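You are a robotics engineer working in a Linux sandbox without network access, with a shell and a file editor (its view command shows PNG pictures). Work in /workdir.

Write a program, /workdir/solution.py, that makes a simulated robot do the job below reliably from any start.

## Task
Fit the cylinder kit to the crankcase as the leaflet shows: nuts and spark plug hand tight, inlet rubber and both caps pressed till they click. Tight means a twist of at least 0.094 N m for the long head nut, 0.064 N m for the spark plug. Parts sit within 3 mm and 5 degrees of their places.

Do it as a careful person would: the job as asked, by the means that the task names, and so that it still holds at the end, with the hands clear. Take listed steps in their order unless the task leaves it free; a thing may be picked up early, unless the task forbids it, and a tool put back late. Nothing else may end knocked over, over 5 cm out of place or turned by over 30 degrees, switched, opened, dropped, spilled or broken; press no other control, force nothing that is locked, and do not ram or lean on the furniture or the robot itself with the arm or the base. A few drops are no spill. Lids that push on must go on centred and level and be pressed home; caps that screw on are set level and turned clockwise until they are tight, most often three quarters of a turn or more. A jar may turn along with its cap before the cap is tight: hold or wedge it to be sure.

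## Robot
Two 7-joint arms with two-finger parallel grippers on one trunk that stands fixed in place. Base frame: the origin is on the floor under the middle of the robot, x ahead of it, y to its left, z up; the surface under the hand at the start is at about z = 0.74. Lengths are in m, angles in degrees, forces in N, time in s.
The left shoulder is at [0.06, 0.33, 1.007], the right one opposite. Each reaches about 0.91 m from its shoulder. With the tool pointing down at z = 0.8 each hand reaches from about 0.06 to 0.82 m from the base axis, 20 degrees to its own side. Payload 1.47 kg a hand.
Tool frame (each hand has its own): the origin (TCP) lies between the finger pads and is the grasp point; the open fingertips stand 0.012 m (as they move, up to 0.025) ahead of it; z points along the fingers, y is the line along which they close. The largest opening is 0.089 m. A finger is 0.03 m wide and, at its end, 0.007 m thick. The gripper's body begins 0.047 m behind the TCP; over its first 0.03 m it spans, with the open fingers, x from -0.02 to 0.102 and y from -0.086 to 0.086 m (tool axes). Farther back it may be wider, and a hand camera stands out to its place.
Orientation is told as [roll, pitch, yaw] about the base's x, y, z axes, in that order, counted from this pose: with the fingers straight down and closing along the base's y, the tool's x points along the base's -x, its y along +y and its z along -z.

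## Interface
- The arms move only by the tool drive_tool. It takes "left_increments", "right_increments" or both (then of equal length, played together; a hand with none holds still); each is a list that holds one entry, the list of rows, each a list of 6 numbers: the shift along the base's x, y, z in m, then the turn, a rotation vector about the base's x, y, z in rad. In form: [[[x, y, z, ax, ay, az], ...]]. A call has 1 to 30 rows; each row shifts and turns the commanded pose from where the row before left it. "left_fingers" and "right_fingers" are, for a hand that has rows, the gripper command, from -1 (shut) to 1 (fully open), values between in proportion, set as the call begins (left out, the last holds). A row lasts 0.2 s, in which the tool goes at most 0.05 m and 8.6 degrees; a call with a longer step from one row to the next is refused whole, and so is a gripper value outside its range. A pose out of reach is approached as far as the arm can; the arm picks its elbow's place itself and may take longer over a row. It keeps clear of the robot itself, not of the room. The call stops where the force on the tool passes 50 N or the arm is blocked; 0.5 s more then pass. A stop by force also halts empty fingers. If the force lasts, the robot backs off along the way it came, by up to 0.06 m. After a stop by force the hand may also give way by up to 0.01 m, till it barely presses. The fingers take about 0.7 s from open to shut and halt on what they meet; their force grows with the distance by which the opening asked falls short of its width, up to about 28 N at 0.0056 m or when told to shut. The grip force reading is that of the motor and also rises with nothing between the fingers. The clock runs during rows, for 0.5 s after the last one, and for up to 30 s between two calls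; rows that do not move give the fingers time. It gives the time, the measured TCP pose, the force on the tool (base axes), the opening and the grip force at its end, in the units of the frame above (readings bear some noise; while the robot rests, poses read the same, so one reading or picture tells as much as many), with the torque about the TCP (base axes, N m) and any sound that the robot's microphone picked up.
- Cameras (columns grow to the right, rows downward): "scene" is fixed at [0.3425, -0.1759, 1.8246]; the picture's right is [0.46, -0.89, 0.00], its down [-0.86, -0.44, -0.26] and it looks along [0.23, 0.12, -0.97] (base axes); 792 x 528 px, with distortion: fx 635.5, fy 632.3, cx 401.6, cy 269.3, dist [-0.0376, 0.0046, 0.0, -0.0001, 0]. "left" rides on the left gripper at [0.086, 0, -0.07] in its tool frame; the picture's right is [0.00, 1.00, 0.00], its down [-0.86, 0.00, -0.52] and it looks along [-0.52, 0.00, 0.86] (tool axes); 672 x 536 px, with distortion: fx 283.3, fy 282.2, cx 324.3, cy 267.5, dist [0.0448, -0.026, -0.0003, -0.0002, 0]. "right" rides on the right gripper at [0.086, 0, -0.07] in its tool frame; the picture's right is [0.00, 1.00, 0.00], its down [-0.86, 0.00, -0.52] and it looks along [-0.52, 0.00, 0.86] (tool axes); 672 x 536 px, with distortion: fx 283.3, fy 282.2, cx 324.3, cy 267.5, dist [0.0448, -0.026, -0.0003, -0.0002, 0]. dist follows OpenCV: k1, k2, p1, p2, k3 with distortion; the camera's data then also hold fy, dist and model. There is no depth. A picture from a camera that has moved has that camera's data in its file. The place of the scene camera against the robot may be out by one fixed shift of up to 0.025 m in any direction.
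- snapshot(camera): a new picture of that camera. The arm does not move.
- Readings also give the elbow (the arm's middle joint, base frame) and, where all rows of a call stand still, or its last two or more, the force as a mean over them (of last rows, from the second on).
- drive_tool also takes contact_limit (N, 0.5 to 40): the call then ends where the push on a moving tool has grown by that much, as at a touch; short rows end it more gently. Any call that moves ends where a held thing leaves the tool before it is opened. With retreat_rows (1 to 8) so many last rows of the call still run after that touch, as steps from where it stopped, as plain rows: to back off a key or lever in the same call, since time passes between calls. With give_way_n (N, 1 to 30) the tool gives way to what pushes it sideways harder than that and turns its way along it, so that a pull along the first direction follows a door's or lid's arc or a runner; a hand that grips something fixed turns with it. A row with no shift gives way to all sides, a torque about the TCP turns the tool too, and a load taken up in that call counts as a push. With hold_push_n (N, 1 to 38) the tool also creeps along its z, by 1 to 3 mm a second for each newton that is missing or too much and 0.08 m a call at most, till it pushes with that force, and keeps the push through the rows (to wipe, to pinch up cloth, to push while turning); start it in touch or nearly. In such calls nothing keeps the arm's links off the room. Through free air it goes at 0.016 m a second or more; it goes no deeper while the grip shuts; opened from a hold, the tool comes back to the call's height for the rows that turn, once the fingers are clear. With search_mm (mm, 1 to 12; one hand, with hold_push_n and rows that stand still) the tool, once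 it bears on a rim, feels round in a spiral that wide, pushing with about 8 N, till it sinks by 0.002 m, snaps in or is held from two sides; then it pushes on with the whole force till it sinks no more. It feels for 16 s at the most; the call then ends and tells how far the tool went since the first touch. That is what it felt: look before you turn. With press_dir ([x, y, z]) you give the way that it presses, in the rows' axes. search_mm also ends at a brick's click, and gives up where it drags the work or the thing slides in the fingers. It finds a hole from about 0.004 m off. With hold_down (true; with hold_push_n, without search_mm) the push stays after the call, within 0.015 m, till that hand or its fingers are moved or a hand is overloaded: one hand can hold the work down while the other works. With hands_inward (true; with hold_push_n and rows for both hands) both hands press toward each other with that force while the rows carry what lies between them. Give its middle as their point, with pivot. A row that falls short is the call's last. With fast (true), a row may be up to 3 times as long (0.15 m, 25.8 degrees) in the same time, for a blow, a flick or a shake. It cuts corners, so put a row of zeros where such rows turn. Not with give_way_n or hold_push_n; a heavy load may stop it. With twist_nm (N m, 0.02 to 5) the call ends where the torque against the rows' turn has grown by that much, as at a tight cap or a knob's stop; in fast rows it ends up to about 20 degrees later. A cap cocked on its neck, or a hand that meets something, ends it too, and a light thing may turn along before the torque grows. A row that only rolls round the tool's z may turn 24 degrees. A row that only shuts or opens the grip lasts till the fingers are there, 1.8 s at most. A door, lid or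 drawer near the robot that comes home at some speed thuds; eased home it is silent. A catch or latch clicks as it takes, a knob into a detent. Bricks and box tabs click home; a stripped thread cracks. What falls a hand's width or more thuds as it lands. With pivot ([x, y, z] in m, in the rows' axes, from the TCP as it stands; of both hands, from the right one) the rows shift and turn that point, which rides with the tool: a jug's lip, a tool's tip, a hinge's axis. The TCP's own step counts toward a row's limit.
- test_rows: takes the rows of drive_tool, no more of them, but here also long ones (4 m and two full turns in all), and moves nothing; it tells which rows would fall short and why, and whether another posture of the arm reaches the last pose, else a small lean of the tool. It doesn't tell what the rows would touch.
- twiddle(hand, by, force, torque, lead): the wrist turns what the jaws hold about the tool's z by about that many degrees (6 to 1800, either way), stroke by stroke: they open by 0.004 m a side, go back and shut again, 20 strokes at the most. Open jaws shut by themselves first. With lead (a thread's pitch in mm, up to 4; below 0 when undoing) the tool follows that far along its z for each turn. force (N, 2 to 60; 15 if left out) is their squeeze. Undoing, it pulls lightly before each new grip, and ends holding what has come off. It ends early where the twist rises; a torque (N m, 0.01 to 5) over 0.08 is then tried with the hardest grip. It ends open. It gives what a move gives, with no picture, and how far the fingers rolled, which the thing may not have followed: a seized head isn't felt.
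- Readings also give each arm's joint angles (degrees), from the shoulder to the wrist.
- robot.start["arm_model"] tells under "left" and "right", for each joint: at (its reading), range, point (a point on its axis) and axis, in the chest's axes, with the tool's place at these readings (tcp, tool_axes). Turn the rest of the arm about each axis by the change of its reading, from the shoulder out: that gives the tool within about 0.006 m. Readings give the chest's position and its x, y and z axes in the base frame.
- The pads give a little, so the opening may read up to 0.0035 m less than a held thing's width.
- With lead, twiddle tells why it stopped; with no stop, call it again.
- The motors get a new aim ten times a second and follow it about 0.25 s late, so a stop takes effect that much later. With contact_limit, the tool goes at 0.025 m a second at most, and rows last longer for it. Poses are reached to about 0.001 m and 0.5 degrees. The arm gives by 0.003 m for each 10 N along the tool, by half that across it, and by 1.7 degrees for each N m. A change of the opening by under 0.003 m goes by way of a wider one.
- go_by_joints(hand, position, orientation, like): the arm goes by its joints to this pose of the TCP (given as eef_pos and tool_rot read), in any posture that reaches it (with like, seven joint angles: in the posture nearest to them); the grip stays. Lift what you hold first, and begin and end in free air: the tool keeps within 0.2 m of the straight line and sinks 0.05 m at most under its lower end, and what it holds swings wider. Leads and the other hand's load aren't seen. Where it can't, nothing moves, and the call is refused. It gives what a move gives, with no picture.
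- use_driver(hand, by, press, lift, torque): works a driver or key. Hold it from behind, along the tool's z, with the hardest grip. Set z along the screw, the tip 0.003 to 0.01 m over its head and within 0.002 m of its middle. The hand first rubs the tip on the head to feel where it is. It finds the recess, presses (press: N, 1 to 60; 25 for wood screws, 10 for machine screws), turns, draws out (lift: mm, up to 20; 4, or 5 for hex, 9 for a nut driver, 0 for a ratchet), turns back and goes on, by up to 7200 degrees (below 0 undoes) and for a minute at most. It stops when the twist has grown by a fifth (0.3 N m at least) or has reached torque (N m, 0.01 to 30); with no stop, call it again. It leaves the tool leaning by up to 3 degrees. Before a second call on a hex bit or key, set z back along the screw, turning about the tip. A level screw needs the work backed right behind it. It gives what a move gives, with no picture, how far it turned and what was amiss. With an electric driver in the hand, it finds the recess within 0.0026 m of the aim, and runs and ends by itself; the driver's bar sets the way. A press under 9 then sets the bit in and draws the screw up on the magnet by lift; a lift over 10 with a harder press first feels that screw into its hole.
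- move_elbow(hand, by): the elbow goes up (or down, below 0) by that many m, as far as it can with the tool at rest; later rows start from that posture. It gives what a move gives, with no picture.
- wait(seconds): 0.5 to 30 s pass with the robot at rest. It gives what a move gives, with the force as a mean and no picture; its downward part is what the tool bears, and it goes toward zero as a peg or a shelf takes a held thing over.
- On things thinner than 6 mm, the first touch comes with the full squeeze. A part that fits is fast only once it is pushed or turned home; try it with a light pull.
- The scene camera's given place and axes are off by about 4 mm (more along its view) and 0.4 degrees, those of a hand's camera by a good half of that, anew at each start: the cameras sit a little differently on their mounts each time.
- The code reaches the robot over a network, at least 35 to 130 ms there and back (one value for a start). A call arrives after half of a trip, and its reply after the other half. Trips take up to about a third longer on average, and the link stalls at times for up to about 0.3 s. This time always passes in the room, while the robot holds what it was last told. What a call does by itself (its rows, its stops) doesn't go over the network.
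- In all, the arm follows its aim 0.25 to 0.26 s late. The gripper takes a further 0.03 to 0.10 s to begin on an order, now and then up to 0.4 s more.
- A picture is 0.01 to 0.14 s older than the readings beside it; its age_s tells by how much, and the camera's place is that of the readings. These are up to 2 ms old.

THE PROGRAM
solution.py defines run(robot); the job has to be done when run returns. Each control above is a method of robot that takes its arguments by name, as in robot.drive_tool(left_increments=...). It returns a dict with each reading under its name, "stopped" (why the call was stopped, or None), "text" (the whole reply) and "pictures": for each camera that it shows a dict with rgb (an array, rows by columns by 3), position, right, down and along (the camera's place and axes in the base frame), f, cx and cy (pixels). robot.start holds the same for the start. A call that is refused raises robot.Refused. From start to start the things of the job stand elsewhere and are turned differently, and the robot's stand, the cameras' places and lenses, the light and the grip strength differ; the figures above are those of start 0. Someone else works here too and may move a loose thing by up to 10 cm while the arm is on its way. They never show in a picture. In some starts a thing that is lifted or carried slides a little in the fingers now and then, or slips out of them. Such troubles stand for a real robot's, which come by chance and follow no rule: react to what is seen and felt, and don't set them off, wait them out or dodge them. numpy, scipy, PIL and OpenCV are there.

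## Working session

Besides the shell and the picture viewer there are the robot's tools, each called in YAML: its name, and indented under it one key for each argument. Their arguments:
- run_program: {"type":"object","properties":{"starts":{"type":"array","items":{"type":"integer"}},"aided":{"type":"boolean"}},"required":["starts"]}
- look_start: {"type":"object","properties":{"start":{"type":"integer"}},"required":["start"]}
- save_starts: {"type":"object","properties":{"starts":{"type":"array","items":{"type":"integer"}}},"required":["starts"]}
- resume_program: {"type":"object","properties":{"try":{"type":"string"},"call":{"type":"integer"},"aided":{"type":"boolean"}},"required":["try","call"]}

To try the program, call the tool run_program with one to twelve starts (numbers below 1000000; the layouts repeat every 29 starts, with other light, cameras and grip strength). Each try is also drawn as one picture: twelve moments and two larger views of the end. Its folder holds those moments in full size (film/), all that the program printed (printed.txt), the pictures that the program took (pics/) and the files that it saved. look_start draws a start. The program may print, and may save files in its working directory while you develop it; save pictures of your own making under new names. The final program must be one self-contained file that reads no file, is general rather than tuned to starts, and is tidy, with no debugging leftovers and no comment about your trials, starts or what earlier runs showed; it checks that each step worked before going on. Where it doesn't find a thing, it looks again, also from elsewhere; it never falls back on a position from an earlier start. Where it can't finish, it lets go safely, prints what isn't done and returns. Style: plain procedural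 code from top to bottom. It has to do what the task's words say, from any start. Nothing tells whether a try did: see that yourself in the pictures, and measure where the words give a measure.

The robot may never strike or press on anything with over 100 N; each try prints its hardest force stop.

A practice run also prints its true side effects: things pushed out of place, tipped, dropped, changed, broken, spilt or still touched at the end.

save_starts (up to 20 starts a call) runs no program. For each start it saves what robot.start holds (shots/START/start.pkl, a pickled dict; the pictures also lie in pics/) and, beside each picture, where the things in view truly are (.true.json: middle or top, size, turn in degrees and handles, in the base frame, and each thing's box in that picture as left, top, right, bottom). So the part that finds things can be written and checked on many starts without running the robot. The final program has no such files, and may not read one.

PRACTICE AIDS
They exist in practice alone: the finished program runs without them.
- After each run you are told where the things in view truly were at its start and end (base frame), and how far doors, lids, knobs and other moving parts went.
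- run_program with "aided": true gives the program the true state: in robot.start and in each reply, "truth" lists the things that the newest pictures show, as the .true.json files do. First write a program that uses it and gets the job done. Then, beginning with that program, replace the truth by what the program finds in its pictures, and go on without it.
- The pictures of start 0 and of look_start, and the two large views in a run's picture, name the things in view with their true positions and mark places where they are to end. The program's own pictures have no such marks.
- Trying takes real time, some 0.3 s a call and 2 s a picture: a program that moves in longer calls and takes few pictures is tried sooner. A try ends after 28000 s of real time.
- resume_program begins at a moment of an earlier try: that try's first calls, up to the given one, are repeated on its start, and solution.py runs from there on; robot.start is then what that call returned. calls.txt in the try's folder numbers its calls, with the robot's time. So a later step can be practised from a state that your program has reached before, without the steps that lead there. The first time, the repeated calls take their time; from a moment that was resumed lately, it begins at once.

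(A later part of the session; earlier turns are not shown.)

```bash
cd /workdir; cat src/e_find.py
```

```text
# ---------------------------------------------------------------- finding things

# Ranges of log(red/green), log(blue/green) and log(green), counted from the colour of the table.
COLOURS = {
    'green': (-0.07, 0.10, -0.10, 0.09, -9, 9), 'blue': (-0.2, 0.17, 0.22, 9, -9, 9),
    'mint': (-0.25, -0.05, -0.14, 0.0, -0.3, 9), 'copper': (0.47, 0.85, -0.6, -0.08, -9, 9),
    'brass': (0.03, 0.62, -1.5, -0.27, -9, 9), 'zinc': (-0.03, 0.43, -0.48, -0.08, -9, 9),
    'red': (0.85, 9, -9, 9, -9, 9), 'yellow': (0.3, 0.85, -9, -0.6, -0.4, 9),
    'black': (0.14, 0.40, 0.03, 0.32, -9, 0.0), 'grey': (0.14, 0.43, -0.08, 0.26, -9, 9)}
TINTS = {'left': 0, 'right': 0}
CELL = 3 * MM
GRID = np.stack(np.meshgrid(np.arange(0.15, 1.05, CELL), np.arange(-0.85, 0.75, CELL), indexing='ij'), -1)
LEVEL, FREE = (3, 3, 0.3, 0.2, 0.2, 8), (3, 3, 3, 6, 6, 8)      # slack of a fit

# fixtures: the crankcase, boards and leaflet. loose and fitted: the parts. mistaken: what a closer look did not
# bear out. table: its edges. lost: the hand and the place at which a part last went missing.
WORLD = Record(fixtures={}, loose=[], fitted=[], mistaken=[], table=None, lost=None)
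LOAD = {'left': None, 'right': None}                            # what each hand holds: the part and its pose in the tool


def thing(name, shape, T, score=1.0):
    return Record(name=name, shape=shape, T=T, score=score, body=placed(shape, T), relief=None, views=[])


def everything():
    return [*WORLD.fixtures.values(), *WORLD.loose, *WORLD.fitted]


def middle(item):
    corners = np.vstack(item.body.corners)
    return (corners.min(0) + corners.max(0)) / 2


def uncovered(view, shapes):
    """1 for the pixels that none of the shapes covers."""
    mask = np.ones(view.rgb.shape[:2], np.float32)
    for corners in (c for shape in shapes for c in shape.corners):
        cv2.fillConvexPoly(mask, cv2.convexHull(project(view, corners).clip(-2000, 2000).astype(np.int32)), 0)
    return mask


def prepare(view):
    """Adds to the view its colours and the run of its edges, and counts its colours toward the camera's tint."""
    r, g, b = np.moveaxis(np.log(cv2.GaussianBlur(view.rgb, (0, 0), 0.8) + 3), -1, 0)
    view.tones, view.colours = np.dstack([r - g, b - g, g]), {}
    view.free = cv2.erode(uncovered(view, [view.gripper]), np.ones((11, 11)))
    u, w, _ = view.tones[(view.free > 0) & (g > 3.5)][::7].T
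    TINTS[view.hand] += np.histogram2d(u, w, 100, [[-0.6, 0.4]] * 2)[0]
    gx, gy = view.slopes
    run = np.dstack([dot(gx, gx) - dot(gy, gy), 2 * dot(gx, gy)])
    size = np.hypot(run[..., 0], run[..., 1])
    view.busy = size / (size + 0.05 ** 2)
    view.run = cv2.GaussianBlur(run * (view.free / (size + 0.05 ** 2))[..., None], (0, 0), 1.5)
    return view


def table_tone(hand):
    """The table's colour in that hand's camera: the commonest one that has the boards' colour beside it."""
    counts = np.sqrt(cv2.GaussianBlur(TINTS[hand], (0, 0), 1.5))
    both = counts[:55, :65] * counts[28:83, 7:72]
    return -0.595 + 0.01 * np.array(np.unravel_index(both.argmax(), both.shape))


def coloured(view, colour):
    """1 for the pixels that have that colour."""
    if colour not in view.colours:
        table = [] if colour == 'green' else view.tones[..., 2][coloured(view, 'green') * view.free > 0]
        tone = np.r_[table_tone(view.hand), np.median(table) if len(table) > 5000 else 4.6]
        limits = COLOURS['grey' if colour == 'steel' else colour] + tone.repeat(2)
        view.colours[colour] = cv2.inRange(view.tones, limits[::2], limits[1::2])
    return view.colours[colour] / np.float32(255)


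def ground_plan(views, colour, height, masks=None):
    """For each cell of GRID, the share of the views that see that colour there, at that height. Near views count more."""
    rough = np.dstack([GRID[::10, ::10], np.full(GRID[::10, ::10].shape[:2], height)])
    index = np.stack(np.indices(GRID.shape[:2])[::-1], -1) / 10
    total = 0
    for view, mask in zip(views, masks or [v.free for v in views]):
        nearness = np.minimum(0.35 / np.linalg.norm(rough - camera(view)[:3, 3], axis=-1), 1) ** 4
        there = sample(np.dstack([project(view, rough), nearness]).astype(np.float32), index)
        shown = coloured(view, colour) * (view.busy if colour == 'steel' else 1)
        total = total + there[..., 2:] * cv2.remap(np.dstack([shown * mask, mask]), there[..., :2], None, cv2.INTER_LINEAR)
    return total[..., 0] / (total[..., 1] + 0.15)


def peaks(answer, apart, most, least):
    """The highest cells of the answer, some way apart."""
    answer, found = answer.copy(), []
    while len(found) < most and answer.max() > least:
        i, j = np.unravel_index(answer.argmax(), answer.shape)
        found.append((i, j))
        cv2.circle(answer, (int(j), int(i)), int(apart / CELL), -1.0, -1)
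    return found


def rectangles(plan, length, width, yaws, most=1, open_back=False):
    """Poses of rectangles (sizes in mm) that stand out of the plan."""
    reach = int(np.hypot(length, width) * MM / 2 / CELL) + 8
    answers = []
    for yaw in yaws:
        offsets = (np.stack(np.indices((2 * reach + 1,) * 2), -1) - reach) * CELL / MM @ turn(Z, yaw)[:2, :2]
        out = (np.abs(offsets) - [length / 2, width / 2]).max(-1)
        counted = offsets[..., 0] < (0 if open_back else np.inf)
        inside, outside = (out < 0) & (out > -25) & counted, (out > 0) & (out < 15) & counted
        answers.append(cv2.filter2D(plan, -1, np.float32(inside / inside.sum() - outside / outside.sum())))
    return [pose([*GRID[cell], 0], turn(Z, yaws[np.array([a[cell] for a in answers]).argmax()]))
            for cell in peaks(np.max(answers, 0), 0.8 * width * MM, most, 0.1)]


def best_views(views, point, screens=(), most=4):
    """The nearest views in which the point shows."""
    ranked = []
    for view in views:
        eye, uv = camera(view)[:3, 3], project(view, point)
        if (dot(point - eye, camera(view)[:3, 2]) > 0 and in_picture(view, uv, 12) and view.free[int(uv[1]), int(uv[0])]
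                and not hidden(point[None], eye, screens)[0]):
            ranked.append((np.linalg.norm(point - eye), len(ranked), view))
    return [view for _, _, view in sorted(ranked)[:most]]


def fit_fixture(name, shape, guesses, views):
    fits = [fit(shape, T, views, (8, 8, 0.3, 0.1, 0.1, 5), (8, 8, 6, 4, 3, 2, 1.5, 1, 1), most=300) for T in guesses]
    best = max(fits, key=lambda f: f.evidence)
    return thing(name, shape, best.T, best.score)


def find_crankcase(views):
    plates = rectangles(ground_plan(views, 'blue', TABLE + 0.012), 189, 139, range(0, 180, 4))
    guesses = [T @ pose([0, 0, DECK], turn(Z, yaw)) @ pose([-0.028, 0, 0]) for T in plates for yaw in (0, 180)]
    found = fit_fixture('crankcase', CRANKCASE, guesses, views) if guesses else None
    return found if found and found.score > 0.18 else None


def find_surroundings(views):
    """Enters the table's edges, the boards and the leaflet in WORLD."""
    green = ground_plan(views, 'green', TABLE)
    green = cv2.morphologyEx(np.uint8(green > 0.5), cv2.MORPH_OPEN, np.ones((5, 5)))
    xs, ys = GRID[green.sum(1) > 50, 0, 0], GRID[0, green.sum(0) > 40, 1]
    WORLD.table = Record(front=xs.min(), right=ys.min(), left=ys.max())
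    inside = (GRID[..., 0] > xs.min()) & (GRID[..., 1] > ys.min()) & (GRID[..., 1] < ys.max())
    grey = ground_plan(views, 'grey', BOARD) * inside
    back = GRID[..., 0] > xs.min() + 0.35
    printed = (grey + ground_plan(views, 'blue', BOARD) - green) * back
    for T in rectangles(printed, 80, 420, range(-45, 46, 3), open_back=True):
        WORLD.fixtures['leaflet'] = fit_fixture('leaflet', LEAFLET, [T @ pose([-0.041, 0, TABLE])], views)
    boards = sorted(rectangles(grey * (GRID[..., 0] < xs.min() + 0.42), 280, 220, range(-45, 46, 3), 2), key=lambda T: -T[1, 3])
    for T, name, shape in zip(boards, ('left board', 'right board'), (LEFT_BOARD, RIGHT_BOARD)):
        WORLD.fixtures[name] = fit_fixture(name, shape, [shifted(T, BOARD * Z)], views)


def standing(skip=None):
    """The things that may hide others."""
    return [item for item in everything() if item is not skip and not item.name.endswith('board')]


def screens_for(point, skip=None):
    """The hulls of the other things that may stand between a camera and the point."""
    return [hull for item in standing(skip) for hull, corners in zip(item.body.hulls, item.body.corners)
            if corners[:, 2].max() > point[2] - 0.03 and np.linalg.norm(corners.mean(0) - point) < 0.2]


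def resting(shape, axes, spot):
    """The pose in which the shape, so turned, stands with its middle on the spot."""
    corners = np.vstack(shape.corners) @ axes.T
    low, high = corners.min(0), corners.max(0)
    return pose(spot - [*(low + high)[:2] / 2, low[2]], axes)


def rough_poses(kind, spot, views, screens, most=3):
    """Poses near the spot in which the part's edges run best with those in the views."""
    reach, pace = 6 * MM + kind.size * 0.3, 1.8 * MM + kind.size / 70
    steps = np.arange(-reach, reach + MM, pace)
    offsets = np.array(list(product(steps, steps, (0, BOARD - TABLE, 17 * MM))))
    ranked = []
    for i, rest in enumerate(kind.rests):
        period = 360 if i else min(kind.symmetry, 180)
        for yaw in np.arange(0, period, 7.5 if kind.size > 0.05 and period > ROUND else 15):
            T = resting(kind.shape, turn(Z, yaw) @ rest, np.r_[spot, TABLE])
            total, count = np.zeros(len(offsets)), 20
            for view in views:
                edges = kind.shape.edges[visible_edges(kind.shape, shifted(T, 9 * MM * Z), view, screens, 90)]
                if len(edges):
                    points = carry(T, edges[:, :3])
                    uv = project(view, points)
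                    u, v = unit(project(view, points + 0.1 * MM * edges[:, 3:6] @ T[:3, :3].T) - uv).T
                    moves = project(view, points.mean(0) + offsets) - project(view, points.mean(0))
                    total += np.einsum('ijk,jk->i', sample(view.run, uv + moves[:, None]), np.c_[v * v - u * u, -2 * u * v])
                    count += len(edges)
            ranked.append((-total.max() / count, len(ranked), shifted(T, offsets[total.argmax()])))
    return [T for _, _, T in sorted(ranked)[:most]]


def colour_share(item, views):
    """How much of what the views show of the part has its colour."""
    shown = area = 1e-6
    for view in views:
        mask = (1 - uncovered(view, [item.body])) * view.free
        shown, area = shown + (mask * coloured(view, KINDS[item.name].colour)).sum(), area + mask.sum()
    return shown / area


def best_fit(shape, guesses, views, screens):
    return max((fit(shape, T, views, FREE, (3, 2, 2, 1.5, 1, 1), screens) for T in guesses), key=lambda f: f.evidence)


def polished(name, found, views, screens):
    """Tries whether the part fits better leaning a little, or turned by quarters."""
    kind = KINDS[name]
    centre = pose(np.vstack(kind.shape.corners).mean(0) * Z)
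    for turns in ([turn(axis, 11) for axis in (X, Y, -X, -Y)], [turn(Z, a) for a in range(90, kind.symmetry, 90)]) * 2:
        guesses = [found.T] + [found.T @ centre @ pose(axes=R) @ inverse(centre) for R in turns]
        found = best_fit(kind.shape, guesses, views, screens)
    return found


def unexplained(view):
    """1 for the pixels that show the table or a board's face and nothing that is known to stand there."""
    table, eye = WORLD.table, camera(view)[:3, 3]
    boards = [item.body for item in everything() if item.name.endswith('board')]
    mask = view.free * uncovered(view, [item.body for item in standing()] + [Record(corners=b.corners[1:]) for b in boards])
    for board in boards:
        for uv in project(view, board.edges[:, :3]).clip(-50, 2000):
            cv2.circle(mask, (int(uv[0]), int(uv[1])), 3, 0, -1)
    uv = np.stack(np.indices(mask[::8, ::8].shape)[::-1], -1) * 8 + 4
    sights = sight_lines(view, uv).reshape(*uv.shape[:2], 3)
    x, y, _ = np.moveaxis(eye + sights * (TABLE - eye[2]) / np.minimum(sights[..., 2:], -0.01), -1, 0)
    inside = (x > table.front - 0.04) & (x < table.front + 0.6) & (y > table.right + 0.02) & (y < table.left + 0.05)
    return mask * cv2.resize(np.float32(inside), mask.shape[::-1])


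def on_table(points):
    table, x, y = WORLD.table, points[..., 0], points[..., 1]
    return (x > table.front - 0.01) & (x < table.front + 0.53) & (y > table.right + 0.03) & (y < table.left + 0.02)


def seeds(name, views, masks, most):
    """The spots of the table that look most like the part."""
    kind = KINDS[name]
    height = np.ptp(np.vstack(kind.shape.corners)[:, 2])
    plan = np.max([ground_plan(views, kind.colour, TABLE + 5 * MM + share * height, masks) for share in (0.25, 0.7)], 0)
    width = kind.size / CELL
    answer = (cv2.GaussianBlur(plan, (0, 0), width / 4) - 0.7 * cv2.GaussianBlur(plan, (0, 0), width / 1.5)) * on_table(GRID)
    return [np.r_[GRID[cell], BOARD + height / 2] for cell in peaks(answer, 0.7 * kind.size + 6 * MM, most, 0.05)]


def rated(name, found, views):
    """The fit as a thing, whose score also tells how well its colour agrees."""
    item = thing(name, KINDS[name].shape, found.T)
    item.score = found.score * min(colour_share(item, views) / KINDS[name].filled, 1) * on_table(middle(item))
    return item


def candidate(name, point, views):
    """The part as it fits best near the point, or None."""
    kind, screens = KINDS[name], screens_for(point)
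    near = best_views(views, point, screens)
    if not near:
        return None
    found = best_fit(kind.shape, rough_poses(kind, point[:2], near, screens), near, screens)
    if kind.size > 0.03 and found.score > 0.12:
        found = polished(name, found, near, screens)
    return rated(name, found, near)


def on_holders(name, views):
    """The part as it fits on each of the holders that the boards have for it."""
    for board, x, y in HOLDERS.get(name, []):
        if board in WORLD.fixtures:
            T = WORLD.fixtures[board].T @ pose([x * MM, y * MM, 8 * MM])
            screens = screens_for(T[:3, 3])
            near = best_views(views, T[:3, 3], screens)
            if near:
                yield rated(name, fit(KINDS[name].shape, T, near, LEVEL, (2, 2, 1.5, 1, 1), screens), near)


def overlapping(a, b):
    apart = np.linalg.norm((middle(a) - middle(b))[:2])
    return (apart < 0.3 * (KINDS[a.name].size + KINDS[b.name].size) + 3 * MM
            or any((hull[:, :3] @ middle(a) - hull[:, 3]).max() < 2 * MM for hull in b.body.hulls))


def missing(name):
    held = [load.item for load in LOAD.values() if load]
    return KINDS[name].count - sum(item.name == name for item in WORLD.loose + WORLD.fitted + held)


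def accept(found):
    """Enters the best of the parts found in WORLD, as far as they are missing."""
    for item in sorted(filter(None, found), key=lambda item: -item.score):
        clash = any(overlapping(item, other) for other in WORLD.loose + [o for o in WORLD.mistaken if o.name == item.name])
        if item.score > 0.16 and missing(item.name) and not clash:
            WORLD.loose.append(item)


def find_parts(views):
    """Searches the views for the parts that are missing, the most telling ones first."""
    for group in (('plug cap', 'inlet cap'), ('reed block', 'inlet rubber'), ('barrel', 'head'),
                  ('head gasket', 'base gasket', 'washer'), ('nut', 'dowel'), ('spark plug',)):
        accept([item for name in group if missing(name) for item in on_holders(name, views)])
        names = [name for name in group if missing(name)]
        masks = [unexplained(view) for view in views if names]
        accept([candidate(name, point, views) for name in names
                for point in seeds(name, views, masks, missing(name) + (7 if KINDS[name].size < 0.03 else 3))])
```

```bash
cd /workdir; cat src/f_room.py src/g_survey.py
```

```text
# ---------------------------------------------------------------- room to move

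CORNER, FLOOR_SIZE = np.array([0.0, -0.95]), (1200, 1800)      # the relief: heights on cells of 1 mm


def cells(points):
    index = ((points[..., :2] - CORNER) / MM + 0.5).astype(int)
    return index[..., 0].clip(0, FLOOR_SIZE[0] - 1), index[..., 1].clip(0, FLOOR_SIZE[1] - 1)


def patches(item):
    """For each hull of the thing, the cells that it covers and its top on them."""
    if item.relief is None:
        item.relief = []
        for planes, corners in zip(item.body.hulls, item.body.corners):
            i, j = cells(corners)
            window = np.s_[i.min():i.max() + 1, j.min():j.max() + 1]
            x, y = np.ogrid[window]
            top, bottom = corners[:, 2].max(), corners[:, 2].min()
            for nx, ny, nz, d in planes:
                level = (d - nx * (CORNER[0] + x * MM) - ny * (CORNER[1] + y * MM)) / (nz if abs(nz) > 1e-6 else 1e-6)
                top, bottom = (np.minimum(top, level), bottom) if nz >= -1e-6 else (top, np.maximum(bottom, level))
            item.relief.append((window, np.where(top >= bottom, top, 0).astype(np.float32)))
    return item.relief


def relief(*skip):
    """The height of all that stands on and round the table."""
    heights = np.full(FLOOR_SIZE, TABLE, np.float32)
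    if WORLD.table:
        table = WORLD.table
        (_, near, _), (wall, basket, laundry) = cells(np.array(
            [[0, table.right + 0.015], [table.front + 0.17, table.left + 0.042], [0, table.left + 0.075]]))
        heights[:, :wall], heights[near:, basket:], heights[near:, laundry:] = 3, TABLE + 0.088, TABLE + 0.11
    for item in everything():
        if not any(item is other for other in skip):
            for window, top in patches(item):
                np.maximum(heights[window], top, out=heights[window])
    return heights


def widened(heights, by):
    shape = cv2.MORPH_ELLIPSE if by < 8 else cv2.MORPH_RECT
    return cv2.dilate(heights, cv2.getStructuringElement(shape, (2 * by + 1,) * 2))


def skyline(by):
    """The widened relief, with room above the table for a part that stands where it is not known to."""
    return np.maximum(widened(relief(), by), TABLE + 0.07)


def headroom(heights, T, points):
    """By how much the points, carried by each of the poses T, stay above the heights."""
    world = points @ np.swapaxes(T[..., :3, :3], -1, -2) + T[..., None, :3, 3]
    return (world[..., 2] - heights[cells(world)]).min(-1)


def skin(boxes, pace):
    """Points on the faces of the boxes."""
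    points = []
    for low, high in boxes:
        grid = np.stack(np.meshgrid(*[np.linspace(a, b, int((b - a) / pace) + 2) for a, b in zip(low, high)]), -1)
        points.append(grid[((grid == low) | (grid == high)).any(-1)])
    return np.vstack(points)


def hand_points(hand, width):
    """A rough skin of the hand and of what it holds."""
    points, load = skin(gripper_boxes(width), 0.025), LOAD[hand]
    return np.vstack([points, carry(load.T, np.vstack(load.item.shape.corners))]) if load else points


def strain(hand, T):
    """0 for poses that the arm takes with ease, 1 at the limit of its reach, of a joint or of its side of the table."""
    joints, stretch, _, wrist = posture(hand, T)
    near = np.linalg.norm((wrist - SHOULDER[hand])[..., :2], axis=-1)
    across = np.maximum(-SIDE[hand] * wrist[..., 1], -SIDE[hand] * T[..., 1, 3] - 0.05)
    return np.max([(stretch - 0.605) / 0.03, (0.2 - near) / 0.07, (np.abs(joints[..., 6]) - 125) / 30,
                   (np.abs(joints[..., 4]) - 70) / 45, (25 - joints[..., 5]) / 17, (joints[..., 5] - 125) / 25,
                   (across - 0.05) / 0.15, 0 * stretch], 0)


def bearings(hand, T):
    """A pose of the tool as seen from the shoulder: distance, azimuth, height, lean (two parts) and yaw."""
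    offset = T[:3, 3] - SHOULDER[hand]
    axes = turn(Z, -heading(offset)) @ T[:3, :3]
    lean = unit(np.cross(-Z, axes[:, 2])) * angle(-Z, axes[:, 2])
    yaw = heading(-(Rotation.from_rotvec(-lean, degrees=True).as_matrix() @ axes)[:, 0]) % 360
    return np.array([np.hypot(*offset[:2]), heading(offset), T[2, 3], lean[0], lean[1], yaw])


def from_bearings(hand, b):
    about_z = lambda degrees: Rotation.from_rotvec(degrees[:, None] * Z, degrees=True)
    lean = Rotation.from_rotvec(np.c_[b[:, 3:5], 0 * b[:, 0]], degrees=True)
    T = np.tile(np.eye(4), (len(b), 1, 1))
    T[:, :3, :3] = (about_z(b[:, 1]) * lean * about_z(b[:, 5])).as_matrix() @ DOWN
    T[:, :3, 3] = np.c_[about_z(b[:, 1]).apply(X)[:, :2] * b[:, :1] + SHOULDER[hand][:2], b[:, 2]]
    return T


def between(a, b):
    """Bearings from a to b, a row of the drive apart."""
    step = b - a
    length = np.linalg.norm([step[0], np.radians(step[1]) * max(a[0], b[0]), step[2]])
    swing = np.linalg.norm([step[3], step[4], step[1] + step[5]])
    return np.linspace(a, b, int(max(length / 0.04, swing / 7.5)) + 2)


def route(hand, *stops):
    """Poses through the stops (bearings), leaning outward wherever the arm would else be too short."""
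    path = np.vstack([stops[:1]] + [between(a, b)[1:] for a, b in zip(stops, stops[1:]) if np.abs(a - b).max() > 1e-6])
    for _ in range(25):
        short = posture(hand, from_bearings(hand, path))[1] > 0.637
        if short.any():
            path[short, 4] -= 1.5
    return from_bearings(hand, path)


def follow(hand, poses, width=None):
    rows = [row for a, b in zip([tool(hand), *poses], poses) for row in steps_between(a, b, 0.047)]
    return not drive(hand, rows + STILL, width)


def travel(hand, goal, width=None):
    """Takes the hand up as far as needed, across, and down to the goal. A wide swing is made joint by joint
    and nearly upright, which keeps the elbow from wandering."""
    start, end = bearings(hand, tool(hand)), bearings(hand, goal)
    swing = np.abs(end - start)[[1, 5]].sum() > 50
    tops = np.array([start, start, end, end])
    if swing:
        tops[1:3, 3:5] *= 20 / np.maximum(np.linalg.norm(tops[1:3, 3:5], axis=1, keepdims=True), 20)
    heights, points = skyline(30 if swing else 15), hand_points(hand, max(opening(hand), width or 0))
    heights[heights > 2] = TABLE
    across = route(hand, *tops)
    lack = (0.03 if swing else 0.015) - headroom(heights, across, points)
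    tops[:, 2] = np.maximum(tops[:, 2], (across[:, 2, 3] + lack)[lack > 0].max(initial=0))
    if swing:
        up, down = route(hand, start, *tops[:2])[1:], route(hand, *tops[2:], end)
        there = ((not len(up) or follow(hand, up)) and (jump(hand, down[0]) or follow(hand, route(hand, *tops[1:3])))
                 and follow(hand, [*down[1:-1], goal], width))
    else:
        there = follow(hand, [*route(hand, start, *tops, end)[1:-1], goal], width)
    if not there or not arrived(hand, goal):
        raise Trouble(f'the {hand} hand did not get where it should')


def arrived(hand, goal):
    miss = difference(goal, tool(hand))
    return np.linalg.norm(miss[:3]) < 12 * MM and np.linalg.norm(miss[3:]) < np.radians(4)


def parking(hand):
    return pose([0.28, SIDE[hand] * 0.44, 1.12], turn(Z, SIDE[hand] * 110) @ DOWN)


def looking(point, yaw, elevation, distance):
    """The pose of the tool from which its camera looks at the point, clear of the fingers."""
    axes = turn(Z, yaw) @ turn(Y, elevation - 68) @ DOWN
    sight = turn(Z, yaw) @ turn(Y, elevation) @ X
    return pose(point - distance * sight - axes @ CAMERA_MOUNT[:3, 3], axes)


def viewpoints(hand, points, elevation, distance, skip=None):
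    """The poses from which the hand sees most of the points; from farther off if there are none so near."""
    point = points.mean(0)
    heights, body, screens = skyline(20), hand_points(hand, WIDE), screens_for(point, skip)
    for farther in (0, 0.04, 0.09, 0.15):
        poses = np.array([looking(point, yaw, elevation, distance + farther) for yaw in range(0, 360, 15)])
        poses = poses[(headroom(heights, poses, body) > 0.01) & (strain(hand, poses) < 0.9)]
        if len(poses) > 2:
            break
    shown = np.array([np.mean(~hidden(points, carry(T, CAMERA_MOUNT[:3, 3]), screens)) for T in poses])
    return list(poses[shown >= 0.8 * shown.max(initial=0)])


def look_from(hand, T):
    travel(hand, T, WIDE)
    return prepare(photograph(hand))
# ---------------------------------------------------------------- looking round

CRANKCASE_SEEN = {}                                            # the crankcase's pose as each hand measures it
OUTLOOKS = ((0.40, 0.36, 70, 15), (0.40, 0.08, 45, 15), (0.56, 0.06, 35, -10), (0.64, 0.12, 170, 15),
            (0.64, 0.36, 180, 15), (0.56, 0.36, -55, -10))     # place, yaw and lean of the left camera
OVERVIEWS = (((0, 0), 0), ((-0.04, 0.07), -15), ((0.03, -0.05), 15))      # shift and swing of the cameras


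def use(hand):
    """Makes room for that hand."""
    other = 'left' if hand == 'right' else 'right'
    if not arrived(other, parking(other)):
        travel(other, parking(other))


def take_stand():
    """Brings both arms into the posture in which they work."""
    for hand in SHOULDER:
        glide(hand, shifted(tool(hand), max(1.12 - tool(hand)[2, 3], 0) * Z), width=WIDE)
        if not jump(hand, parking(hand)):
            travel(hand, parking(hand))


def overview(shift=(0, 0), swing=0):
    """Pictures of the whole table, by each hand of its own half."""
    views = []
    for hand, side in SIDE.items():
        use(hand)
        for x, y, yaw, lean in OUTLOOKS:
            eye = np.array([x + shift[0], side * (y + shift[1]), 1.09])
            axes = turn(Z, side * (yaw + swing)) @ turn(Y, lean) @ DOWN
            with suppress(Trouble):
                views.append(look_from(hand, pose(eye - axes @ CAMERA_MOUNT[:3, 3], axes)))
    return views


def calibrate(hand, views):
    """Measures how the hand's camera sits on its mount: on the crankcase or, if that is far off, on the hand's board."""
    use(hand)
    target = WORLD.fixtures['crankcase']
    if bearings(hand, target.T)[0] > 0.66:
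        target = WORLD.fixtures.get(hand + ' board', target)
    point, views = carry(target.T, [0.01, 0, 0.02]), [v for v in views if v.hand == hand]
    for share, elevation in ((0.02, 50), (0.35, 70), (0.65, 45), (0.98, 60)):
        poses = sorted(viewpoints(hand, point[None], elevation, 0.2, target), key=lambda T: posture(hand, T)[0][6])
        if poses:
            views.append(look_from(hand, poses[int(share * len(poses))]))
    fit(target.shape, target.T, views, (5, 5, 1, 0.2, 0.2, 3), (8, 6, 4, 3, 2, 1.5, 1, 1, 1), calibrate=True)
    found = fit(CRANKCASE, WORLD.fixtures['crankcase'].T, views, (5, 5, 1, 0.2, 0.2, 3), (6, 4, 3, 2, 1.5, 1, 1))
    CRANKCASE_SEEN[hand] = found.T
    WORLD.fixtures['crankcase'] = thing('crankcase', CRANKCASE, found.T, found.score)
    return views


def survey():
    """Finds the crankcase, what stands round it and the parts."""
    views = []
    for shift, swing in OVERVIEWS:
        views += overview(shift, swing)
        crankcase = find_crankcase(views)
        if crankcase:
            break
    else:
        raise Trouble('the crankcase was not found')
    WORLD.fixtures['crankcase'] = crankcase
    find_surroundings(views)
    views = calibrate('right', views) + calibrate('left', views)
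    for name, item in WORLD.fixtures.items():
        WORLD.fixtures[name] = fit_fixture(name, item.shape, [item.T], views)
    find_parts(views)


def close_views(hand, points, yaw, distance, skip=None, elevations=(50, 68, 40, 30)):
    """Two pictures of the points from different sides, the second nearer to that yaw of the hand."""
    views = []
    for aside, elevation in zip((95, 45, 70, 0), elevations):
        poses = viewpoints(hand, np.reshape(points, (-1, 3)), elevation, distance, skip) if len(views) < 2 else []
        if poses:
            wanted = yaw + (aside if yaw < 180 else -aside)
            with suppress(Trouble):
                views.append(look_from(hand, min(poses, key=lambda T: abs(bearings(hand, T)[5] - wanted))))
    return views


def search(name):
    """Looks for a missing part: round the place where it went missing, then all over the table."""
    views = []
    if WORLD.lost:
        (hand, point), WORLD.lost = WORLD.lost, None
        use(hand)
        for yaw in (190, 350):
            views += close_views(hand, np.r_[point[:2], BOARD], yaw, 0.28)
    for shift, swing in OVERVIEWS[::-1]:
        if views:
            find_parts(views)
        if not missing(name):
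            return
        views += overview(shift, swing)
    WORLD.mistaken.clear()
    find_parts(views)
```

```bash
cd /workdir; cat src/h_plan.py src/i_handle.py
```

```text
# ---------------------------------------------------------------- choosing hand and hold

SPARE = 8 * MM                                                 # how much wider than a part the fingers are opened


def reliefs(*skip):
    heights = relief(*skip)
    return [widened(heights, by) for by in (1, 5, 12)]


@lru_cache(None)
def hand_skin(width):
    """Fine points on the fingers, both open and holding, and coarser ones on the rest of the hand."""
    shut, wide = gripper_boxes(width + 2 * MM), gripper_boxes(min(width + SPARE, WIDE))
    return skin([*shut[:2], *wide[:4]], 3 * MM), skin(wide[4:], 9 * MM)


def room(maps, tools, width):
    """For poses of the tool: by how much the hand clears everything, and a cost for passing close by."""
    fingers, rest = hand_skin(width)
    clear = np.minimum(headroom(maps[0], tools, fingers), headroom(maps[1], tools, rest) - 2 * MM)
    raised = moved(tools, np.maximum(-clear, 0)[:, None] * Z)
    return clear, 0.6 * (headroom(maps[1], raised, fingers) < -MM) + 0.6 * (headroom(maps[2], raised, rest) < 5 * MM)


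def moved(tools, by):
    """The poses, each shifted by its own vector or all by the same."""
    tools = tools.copy()
    tools[:, :3, 3] += by
    return tools


def arm_cost(hand, *tools):
    """What the poses ask of the arm; infinite where it cannot take them all."""
    worst = np.max([strain(hand, T) for T in tools], 0)
    return np.where(worst < 1, worst ** 2 + angle(tools[0][:, :3, 2], -Z) / 40, np.inf)


def spun(T, period):
    return np.array([T @ pose(axes=turn(Z, a)) for a in range(0, 360, period)])


def approach(kind, hold):
    """From how far back the fingers come to the part."""
    nearest = carry(inverse(hold.tool), np.vstack(kind.shape.corners))[:, 2].min()
    return min(fingertip(hold.width) - nearest + 12 * MM, 0.06)


def cheapest(costs, poses, hold):
    return Record(cost=costs.min(), T=poses[costs.argmin()], hold=hold)


def for_both_hands(holds):
    return {(hand, i): hold for hand in SHOULDER for i, hold in enumerate(holds)}


def ways_at(kind, holds, poses, maps):
    """For each of the holds (by hand and name), the best of those poses of the part for taking it up or setting it down."""
    ways = {}
    for key, hold in holds.items():
        tools = poses @ hold.tool
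        tools, level = tools[np.abs(tools[:, 2, 1]) < 0.45], poses[np.abs(tools[:, 2, 1]) < 0.45]
        before = [moved(tools, -share * approach(kind, hold) * tools[:, :3, 2]) for share in (0.5, 1)]
        costs = arm_cost(key[0], tools, before[1], moved(tools, 0.025 * Z)) + hold.cost + 8 * tools[:, 2, 1] ** 2
        fair = np.flatnonzero(np.isfinite(costs))
        if len(fair):
            (clear, close), *others = (room(maps, T[fair], hold.width) for T in (tools, *before))
            clear = np.min([clear] + [c for c, _ in others], 0)
            costs = np.where(clear > 0.1 * MM, costs[fair] + close + np.maximum(2 - clear / MM, 0), np.inf)
            if np.isfinite(costs.min()):
                ways[key] = cheapest(costs, level[fair], hold)
    return ways


def pinches(points, tips):
    """For fingers that close along y with their tips at those places (x, z): the width of the points between them,
    its middle, and a cost that is infinite unless they are held at two faces opposite each other."""
    y, xz = points[:, 1], points[None, :, ::2]
    between = (np.abs(xz[..., 0] - tips[:, :1]) < 16.5 * MM) & (xz[..., 1] < tips[:, 1:])
    low, high = np.where(between, y, 1).min(1), np.where(between, y, -1).max(1)
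    faces = [(between & (np.abs(y - side[:, None]) < 0.6 * MM))[..., None] for side in (low, high)]
    start = np.max([np.where(face, xz, 1).min(1) for face in faces], 0)
    end = np.min([np.where(face, xz, -1).max(1) for face in faces], 0)
    touch = (start + end) / 2
    inside = np.minimum(tips[:, 1] - touch[:, 1], 15.5 * MM - np.abs(touch[:, 0] - tips[:, 0]))
    fair = ((end - start).min(1) > -MM) & (inside > 1.5 * MM) & (high - low > 5 * MM) & (high - low < 0.0845)
    fair &= (tips[:, 1] - points[:, 2].min() < 0.055) & (tips[:, 1] - touch[:, 1] < 0.035)
    costs = np.maximum(5 - inside / MM, 0) / 3 + np.maximum(8 - np.linalg.norm(end - start, axis=1) / MM, 0) / 4
    return high - low, np.c_[touch[:, 0], (low + high) / 2, touch[:, 1]], np.where(fair, costs, np.inf)


def found_holds(item, maps):
    """Holds for a part however it lies, worked out from its shape: one for each turn and lean of the tool."""
    centre, holds = middle(item), {}
    points = item.body.edges[::len(item.body.edges) // 1200 + 1, :3] - centre
    level = heading(item.T[:3, np.abs(item.T[2, :3]).argmin()])
    heights = points[:, 2].min() + MM * np.array([1, 2, 3.5, 6, 10.5, 16, 25, 40, 63])
    for yaw, pitch in product(range(0, 360, 15), (-55, -45, -35, -18, 0, 18, 35, 45, 55)):
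        ahead, axes = turn(Z, level + yaw)[:, 0], turn(Z, level + yaw) @ turn(Y, pitch) @ DOWN
        hands = [hand for hand in SHOULDER if strain(hand, pose(centre - 0.01 * axes[:, 2], axes)) < 1.3]
        if not hands:
            continue
        tips = np.array([share * (np.ptp(points @ ahead) / 2 + 0.012) * ahead + (height + 15.7 * MM * abs(axes[2, 0])) * Z
                         for share in np.linspace(-1, 1, 11) for height in heights[heights < points[:, 2].max()]]) @ axes
        widths, touches, costs = pinches(points @ axes, tips[:, ::2])
        costs += np.abs(touches @ axes.T @ ahead) / 0.01
        best = Record(cost=5, hold=None)
        for i in np.argsort(costs):
            if costs[i] < best.cost:
                width = round(widths[i], 3)
                T = pose(centre + axes @ [tips[i, 0], touches[i, 1], tips[i, 2] - fingertip(width)], axes)
                clear = room(maps, T[None], width)[0][0]
                cost = costs[i] + max(2 - clear / MM, 0)
                if clear > 0.1 * MM and cost < best.cost:
                    best = Record(cost=cost, hold=Record(tool=inverse(item.T) @ T, width=width, cost=1 + costs[i] / 2))
        holds.update({(hand, (yaw, pitch)): best.hold for hand in hands if best.hold})
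    return holds


def ways_in(step, holds, *skip):
    """For each hand and hold, the best way to put the part in, and how far above its seat it has to be let go."""
    kind, maps, ways = KINDS[step.name], reliefs(*skip), {}
    spins = spun(step.seat, ROUND if step.thread else kind.symmetry)
    for (hand, i), hold in for_both_hands(holds).items():
        tools = WORLD.fixtures['crankcase'].T @ spins @ hold.tool
        costs = arm_cost(hand, tools, moved(tools, (step.entry + 3 * MM) * Z))
        if step.thread:
            costs += np.abs(posture(hand, tools)[0][:, 6]) / 150 if hold.straight else np.inf
        fair = np.flatnonzero(np.isfinite(costs))
        if len(fair):
            clear, close = room(maps, tools[fair], hold.width)
            rise = np.maximum(MM - clear, 0)
            costs = np.where(rise <= step.drop, costs[fair] + close + rise / 0.05 + (rise > step.entry - MM), np.inf)
            if np.isfinite(costs.min()):
                ways[hand, i] = cheapest(costs, spins[fair], hold)
                ways[hand, i].rise = rise[costs.argmin()]
    return ways


def best_pair(first, second):
    """The hand and hold with which a part is best taken in the first way and left in the second."""
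    plans = [Record(key=key, hand=key[0], hold=first[key].hold, take=first[key], leave=second[key], direct=True,
                    cost=first[key].cost + second[key].cost) for key in first if key in second]
    return min(plans, key=lambda plan: plan.cost, default=None)


def free_spots(kind, heights, most=7):
    """Places on the table or a board with room all round, the nearest to the crankcase first."""
    heights, table = heights[::4, ::4], WORLD.table
    spots = np.dstack([*(CORNER[:, None, None] + np.indices(heights.shape) * 4 * MM), heights])
    inside = on_table(spots) & (spots[..., 0] > table.front + 0.02) & (spots[..., 1] < table.left - 0.02)
    space = 4 * MM * np.max([cv2.distanceTransform(np.uint8(inside & (np.abs(heights - level) < 1.5 * MM)), cv2.DIST_L2, 5)
                             for level in (TABLE, BOARD)], 0) - 0.7 * kind.size
    reach = np.max([np.linalg.norm(spots[..., :2] - SHOULDER[hand][:2], axis=-1) for hand in SHOULDER], 0)
    far = np.linalg.norm(spots[..., :2] - WORLD.fixtures['crankcase'].T[:2, 3], axis=-1)
    answer = (1 + 12 * np.minimum(space, 0.05) - 3 * np.maximum(reach - 0.66, 0) - far / 2) * (space > 8 * MM)
    return [spots[cell] for cell in peaks(answer, 0.06, most, 0)]


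def by_free_spot(item, takes, ways, maps):
    """Plans that set the part down on a free spot: upright if that can be done, else as it lies."""
    kind, plans = KINDS[item.name], []
    lean = lambda key: angle(takes[key].hold.tool[:3, 2], -Z)
    for rest, extra, rank in ((np.eye(3), 2, lambda key: takes[key].cost + lean(key) / 40 + 9 * (lean(key) > 60)),
                              (item.T[:3, :3], 25, lambda key: takes[key].cost)):
        holds = {key: takes[key].hold for key in sorted(takes, key=rank)[:16]}
        for spot in [] if plans else free_spots(kind, relief(item)):
            poses = np.array([resting(kind.shape, turn(Z, yaw) @ rest, spot) for yaw in range(0, 360, 15)])
            for some in np.split(poses, 4 if kind.symmetry > 90 else 1):
                plan = best_pair(takes, ways_at(kind, holds, some, maps))
                if plan:
                    again = {key: way.hold for key, way in ways.items()}
                    onward = best_pair(ways_at(kind, again, spun(plan.leave.T, kind.symmetry), maps), ways)
                    plan.direct, plan.cost = False, plan.cost + extra + (onward.cost if onward else 15)
                    plans.append(plan)
    return plans


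def plan_for(item, ways, tried):
    """How to take the part next: straight to its place if that can be done well, else by way of a free spot.
    What has been tried before costs more, and so does a hand that has yet to look at the part."""
    kind, maps = KINDS[item.name], reliefs(item)

    def takes_by(holds, poses):
        takes = ways_at(kind, holds, poses, maps)
        for key, way in takes.items():
            way.cost += 0.7 * tried[key] + 0.3 * tried[key[0]] + 0.5 * (not seen_by(key[0], item))
        return takes

    takes = takes_by(for_both_hands(kind.holds), spun(item.T, kind.symmetry))
    plans = list(filter(None, [best_pair(takes, ways)]))
    if not plans or plans[0].cost > 5:
        if min([way.cost for way in takes.values()], default=9) > 2.5 or angle(item.T[:3, 2], Z) > 20:
            takes.update(takes_by(found_holds(item, maps), item.T[None]))
        plans += by_free_spot(item, takes, ways, maps)
    for plan in plans:
        plan.item = item
    return min(plans, key=lambda plan: plan.cost, default=None)


def seen_by(hand, item):
    return any(view.hand == hand for view in item.views)
# ---------------------------------------------------------------- taking up and setting down

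SQUEEZE = 6.5 * MM                                             # how far inside a part's width the fingers are sent


def forget(item):
    WORLD.loose = [other for other in WORLD.loose if other is not item]


def measured(item, views):
    """The part as the views show it, near where it was last seen. One that barely seems to lean stands level."""
    kind, screens = KINDS[item.name], screens_for(middle(item), item)
    spin = 0.01 if kind.symmetry == ROUND else 8
    found = fit(kind.shape, item.T, views, (3, 3, 3, 6, 6, spin), screens=screens, axes=item.T[:3, :3])
    if angle(found.T[:3, 2], Z) < (7 if kind.size < 0.03 else 2.5):
        level = pose(found.T[:3, 3], turn(Z, heading(found.T[:3, 0])))
        found = fit(kind.shape, level, views, (3, 3, 3, 0.01, 0.01, spin), (2, 1.5, 1, 1), screens)
    return rated(item.name, found, views)


def look_closely(plan):
    """Measures the part afresh. If it is not clearly where it was, whatever is most like it nearby takes its place."""
    item, hand, point = plan.item, plan.hand, middle(plan.item)
    use(hand)
    views = close_views(hand, point, bearings(hand, plan.take.T @ plan.hold.tool)[5], 0.18, item)
    if not views:
        raise Trouble(f'the {item.name} cannot be seen from near by')
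    forget(item)
    found = [measured(item, views), candidate(item.name, point, views)]
    if max(other.score for other in found if other) < 0.4:
        found += [candidate(item.name, spot, views) for spot in seeds(item.name, views, list(map(unexplained, views)), 5)]
    known = len(WORLD.loose)
    accept([measured(other, views) for other in found if other and other.score > 0.1])
    for other in WORLD.loose[known:]:
        other.views = views if np.linalg.norm(middle(other) - point) < 0.04 else []
    if len(WORLD.loose) == known:
        WORLD.mistaken.append(item)
        WORLD.lost = hand, point


def line_up(hand, goal, back, **options):
    """Comes to the goal from back, in stages. Each corrects a smaller share of what is amiss,
    so that the arm's scatter averages out."""
    for stage in range(4):
        here = tool(hand)
        miss = difference(shifted(goal, back * (1 - stage / 4)), here)
        aim = shifted(nudged(here, miss / (stage + 1)), -back / 4)
        if drive(hand, steps_between(here, aim, 3 * MM) + STILL, **options):
            break


def lower(hand, depth, push, pace=MM):
    """Goes straight down; tells whether a push of that force stopped it."""
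    rows = max(round(depth / pace), 1)
    return bool(drive(hand, [np.r_[-depth / rows * Z, 0, 0, 0]] * rows + STILL, contact_limit=push))


def lift(hand, height):
    glide(hand, shifted(tool(hand), height * Z), 0.008)


def holding(hand):
    return abs(opening(hand) - LOAD[hand].hold.width + MM) < 4 * MM


def take_up(plan):
    """Takes the part as planned, after a last look at it from just behind."""
    item, hand, hold = plan.item, plan.hand, plan.hold
    grip, back = inverse(item.T) @ plan.take.T @ hold.tool, approach(KINDS[item.name], hold)
    use(hand)
    travel(hand, item.T @ grip @ pose([0, 0, -back]), min(hold.width + SPARE, WIDE))
    view, views, item.views = prepare(photograph(hand)), item.views, []
    seen, screens = measured(item, [*views, view]), screens_for(middle(item), item)
    if best_views([view], middle(item), screens) and not still_there(seen, view, screens):
        raise Trouble(f'the {item.name} is no longer where it was')
    goal = seen.T @ grip
    line_up(hand, goal, -back * goal[:3, 2], contact_limit=5)
    off = difference(inverse(tool(hand)) @ goal, np.eye(4))
    if np.linalg.norm(off[:3]) > 2.5 * MM:
        glide(hand, goal @ pose([0, 0, -back]), 0.008)
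        raise Trouble(f'the fingers met something on their way to the {item.name}')
    set_fingers(hand, hold.width - SQUEEZE)
    off = difference(inverse(tool(hand)) @ goal, np.eye(4)) * [1, 0, 1, 0, 1, 0]
    LOAD[hand] = Record(item=item, hold=hold, T=nudged(np.eye(4), off) @ inverse(hold.tool), origin=goal @ inverse(hold.tool))
    if not holding(hand):
        LOAD[hand] = None
        set_fingers(hand, hold.width + SPARE)
        glide(hand, goal @ pose([0, 0, -back]), 0.008)
        raise Trouble(f'the fingers missed the {item.name}')
    forget(item)
    lift(hand, 0.025)


def still_there(item, view, screens):
    return rated(item.name, fit(item.shape, item.T, [view], (0.3,) * 6, (1.5, 1), screens), [view]).score > 0.1


def held(hand):
    """The pose of the part in the hand."""
    return tool(hand) @ LOAD[hand].T


def check_load(hand):
    """Measures from a picture how far the part has slid or swung between the pads. Gives the picture."""
    load, view = LOAD[hand], photograph(hand)
    if not holding(hand):
        raise Trouble('the part slipped from the fingers')
    pads = tool(hand) @ pose([0, 0, fingertip(load.hold.width) - 5 * MM])
    own = inverse(pads) @ held(hand)
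    shape, across = placed(load.item.shape, own), unit(np.cross(pads[:3, 1], Z))
    axes, screens = np.c_[across, pads[:3, 1], np.cross(across, pads[:3, 1])], screens_for(held(hand)[:3, 3])
    firm = fit(shape, pads, [view], (0.15, 0.15, 0.4, 0.1, 0.1, 0.1), (1.5, 1, 1), screens, axes)
    moves = [pose(-slid * MM * pads[2, :3]) for slid in (0, 2.5, 5, 7.5, 10)] + [pose(axes=turn(Y, a)) for a in (-12, -6, 6, 12)]
    loose = max((fit(shape, pads @ move, [view], (0.4, 0.15, 2, 0.2, 3, 0.2), (2, 1.5, 1, 1, 1), screens, axes) for move in moves),
                key=lambda found: found.evidence)
    slid, swung = pads[2, 3] - loose.T[2, 3], angle(loose.T[:3, 2], pads[:3, 2])
    if loose.evidence > 1.15 * max(firm.evidence, 0) + 4 and (slid > 0.7 * MM or slid < -2 * MM or swung > 3):
        load.T = inverse(tool(hand)) @ loose.T @ own
    return view


def let_go(hand):
    """Opens the fingers and draws them up clear of the part."""
    load = LOAD[hand]
    tips = carry(tool(hand), box_corners(gripper_boxes(load.hold.width)[:2]))[..., 2].min()
    top = carry(held(hand), np.vstack(load.item.shape.corners))[:, 2].max()
    LOAD[hand] = None
    set_fingers(hand, min(load.hold.width + SPARE, WIDE))
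    lift(hand, min(top - tips + 0.012, 0.045))


def set_down(hand, T):
    """Sets the part down, feeling for what it is to stand on."""
    item = LOAD[hand].item
    travel(hand, shifted(T, 0.03 * Z) @ inverse(LOAD[hand].T))
    check_load(hand)
    line_up(hand, shifted(T, 6 * MM * Z) @ inverse(LOAD[hand].T), 0.024 * Z, contact_limit=5)
    lower(hand, 8 * MM, 3)
    WORLD.loose.append(thing(item.name, item.shape, held(hand)))
    let_go(hand)


def free_hands():
    """After trouble: puts what a hand still holds back where it came from, and notes where a part went missing."""
    for hand in LOAD:
        for _ in range(2):
            if LOAD[hand] and holding(hand):
                with suppress(Trouble):
                    set_down(hand, LOAD[hand].origin)
        if LOAD[hand]:
            WORLD.lost = hand, held(hand)[:3, 3]
            with suppress(Trouble):
                if holding(hand):
                    lower(hand, 0.3, 4, 3 * MM)
                    let_go(hand)
            LOAD[hand] = None
```

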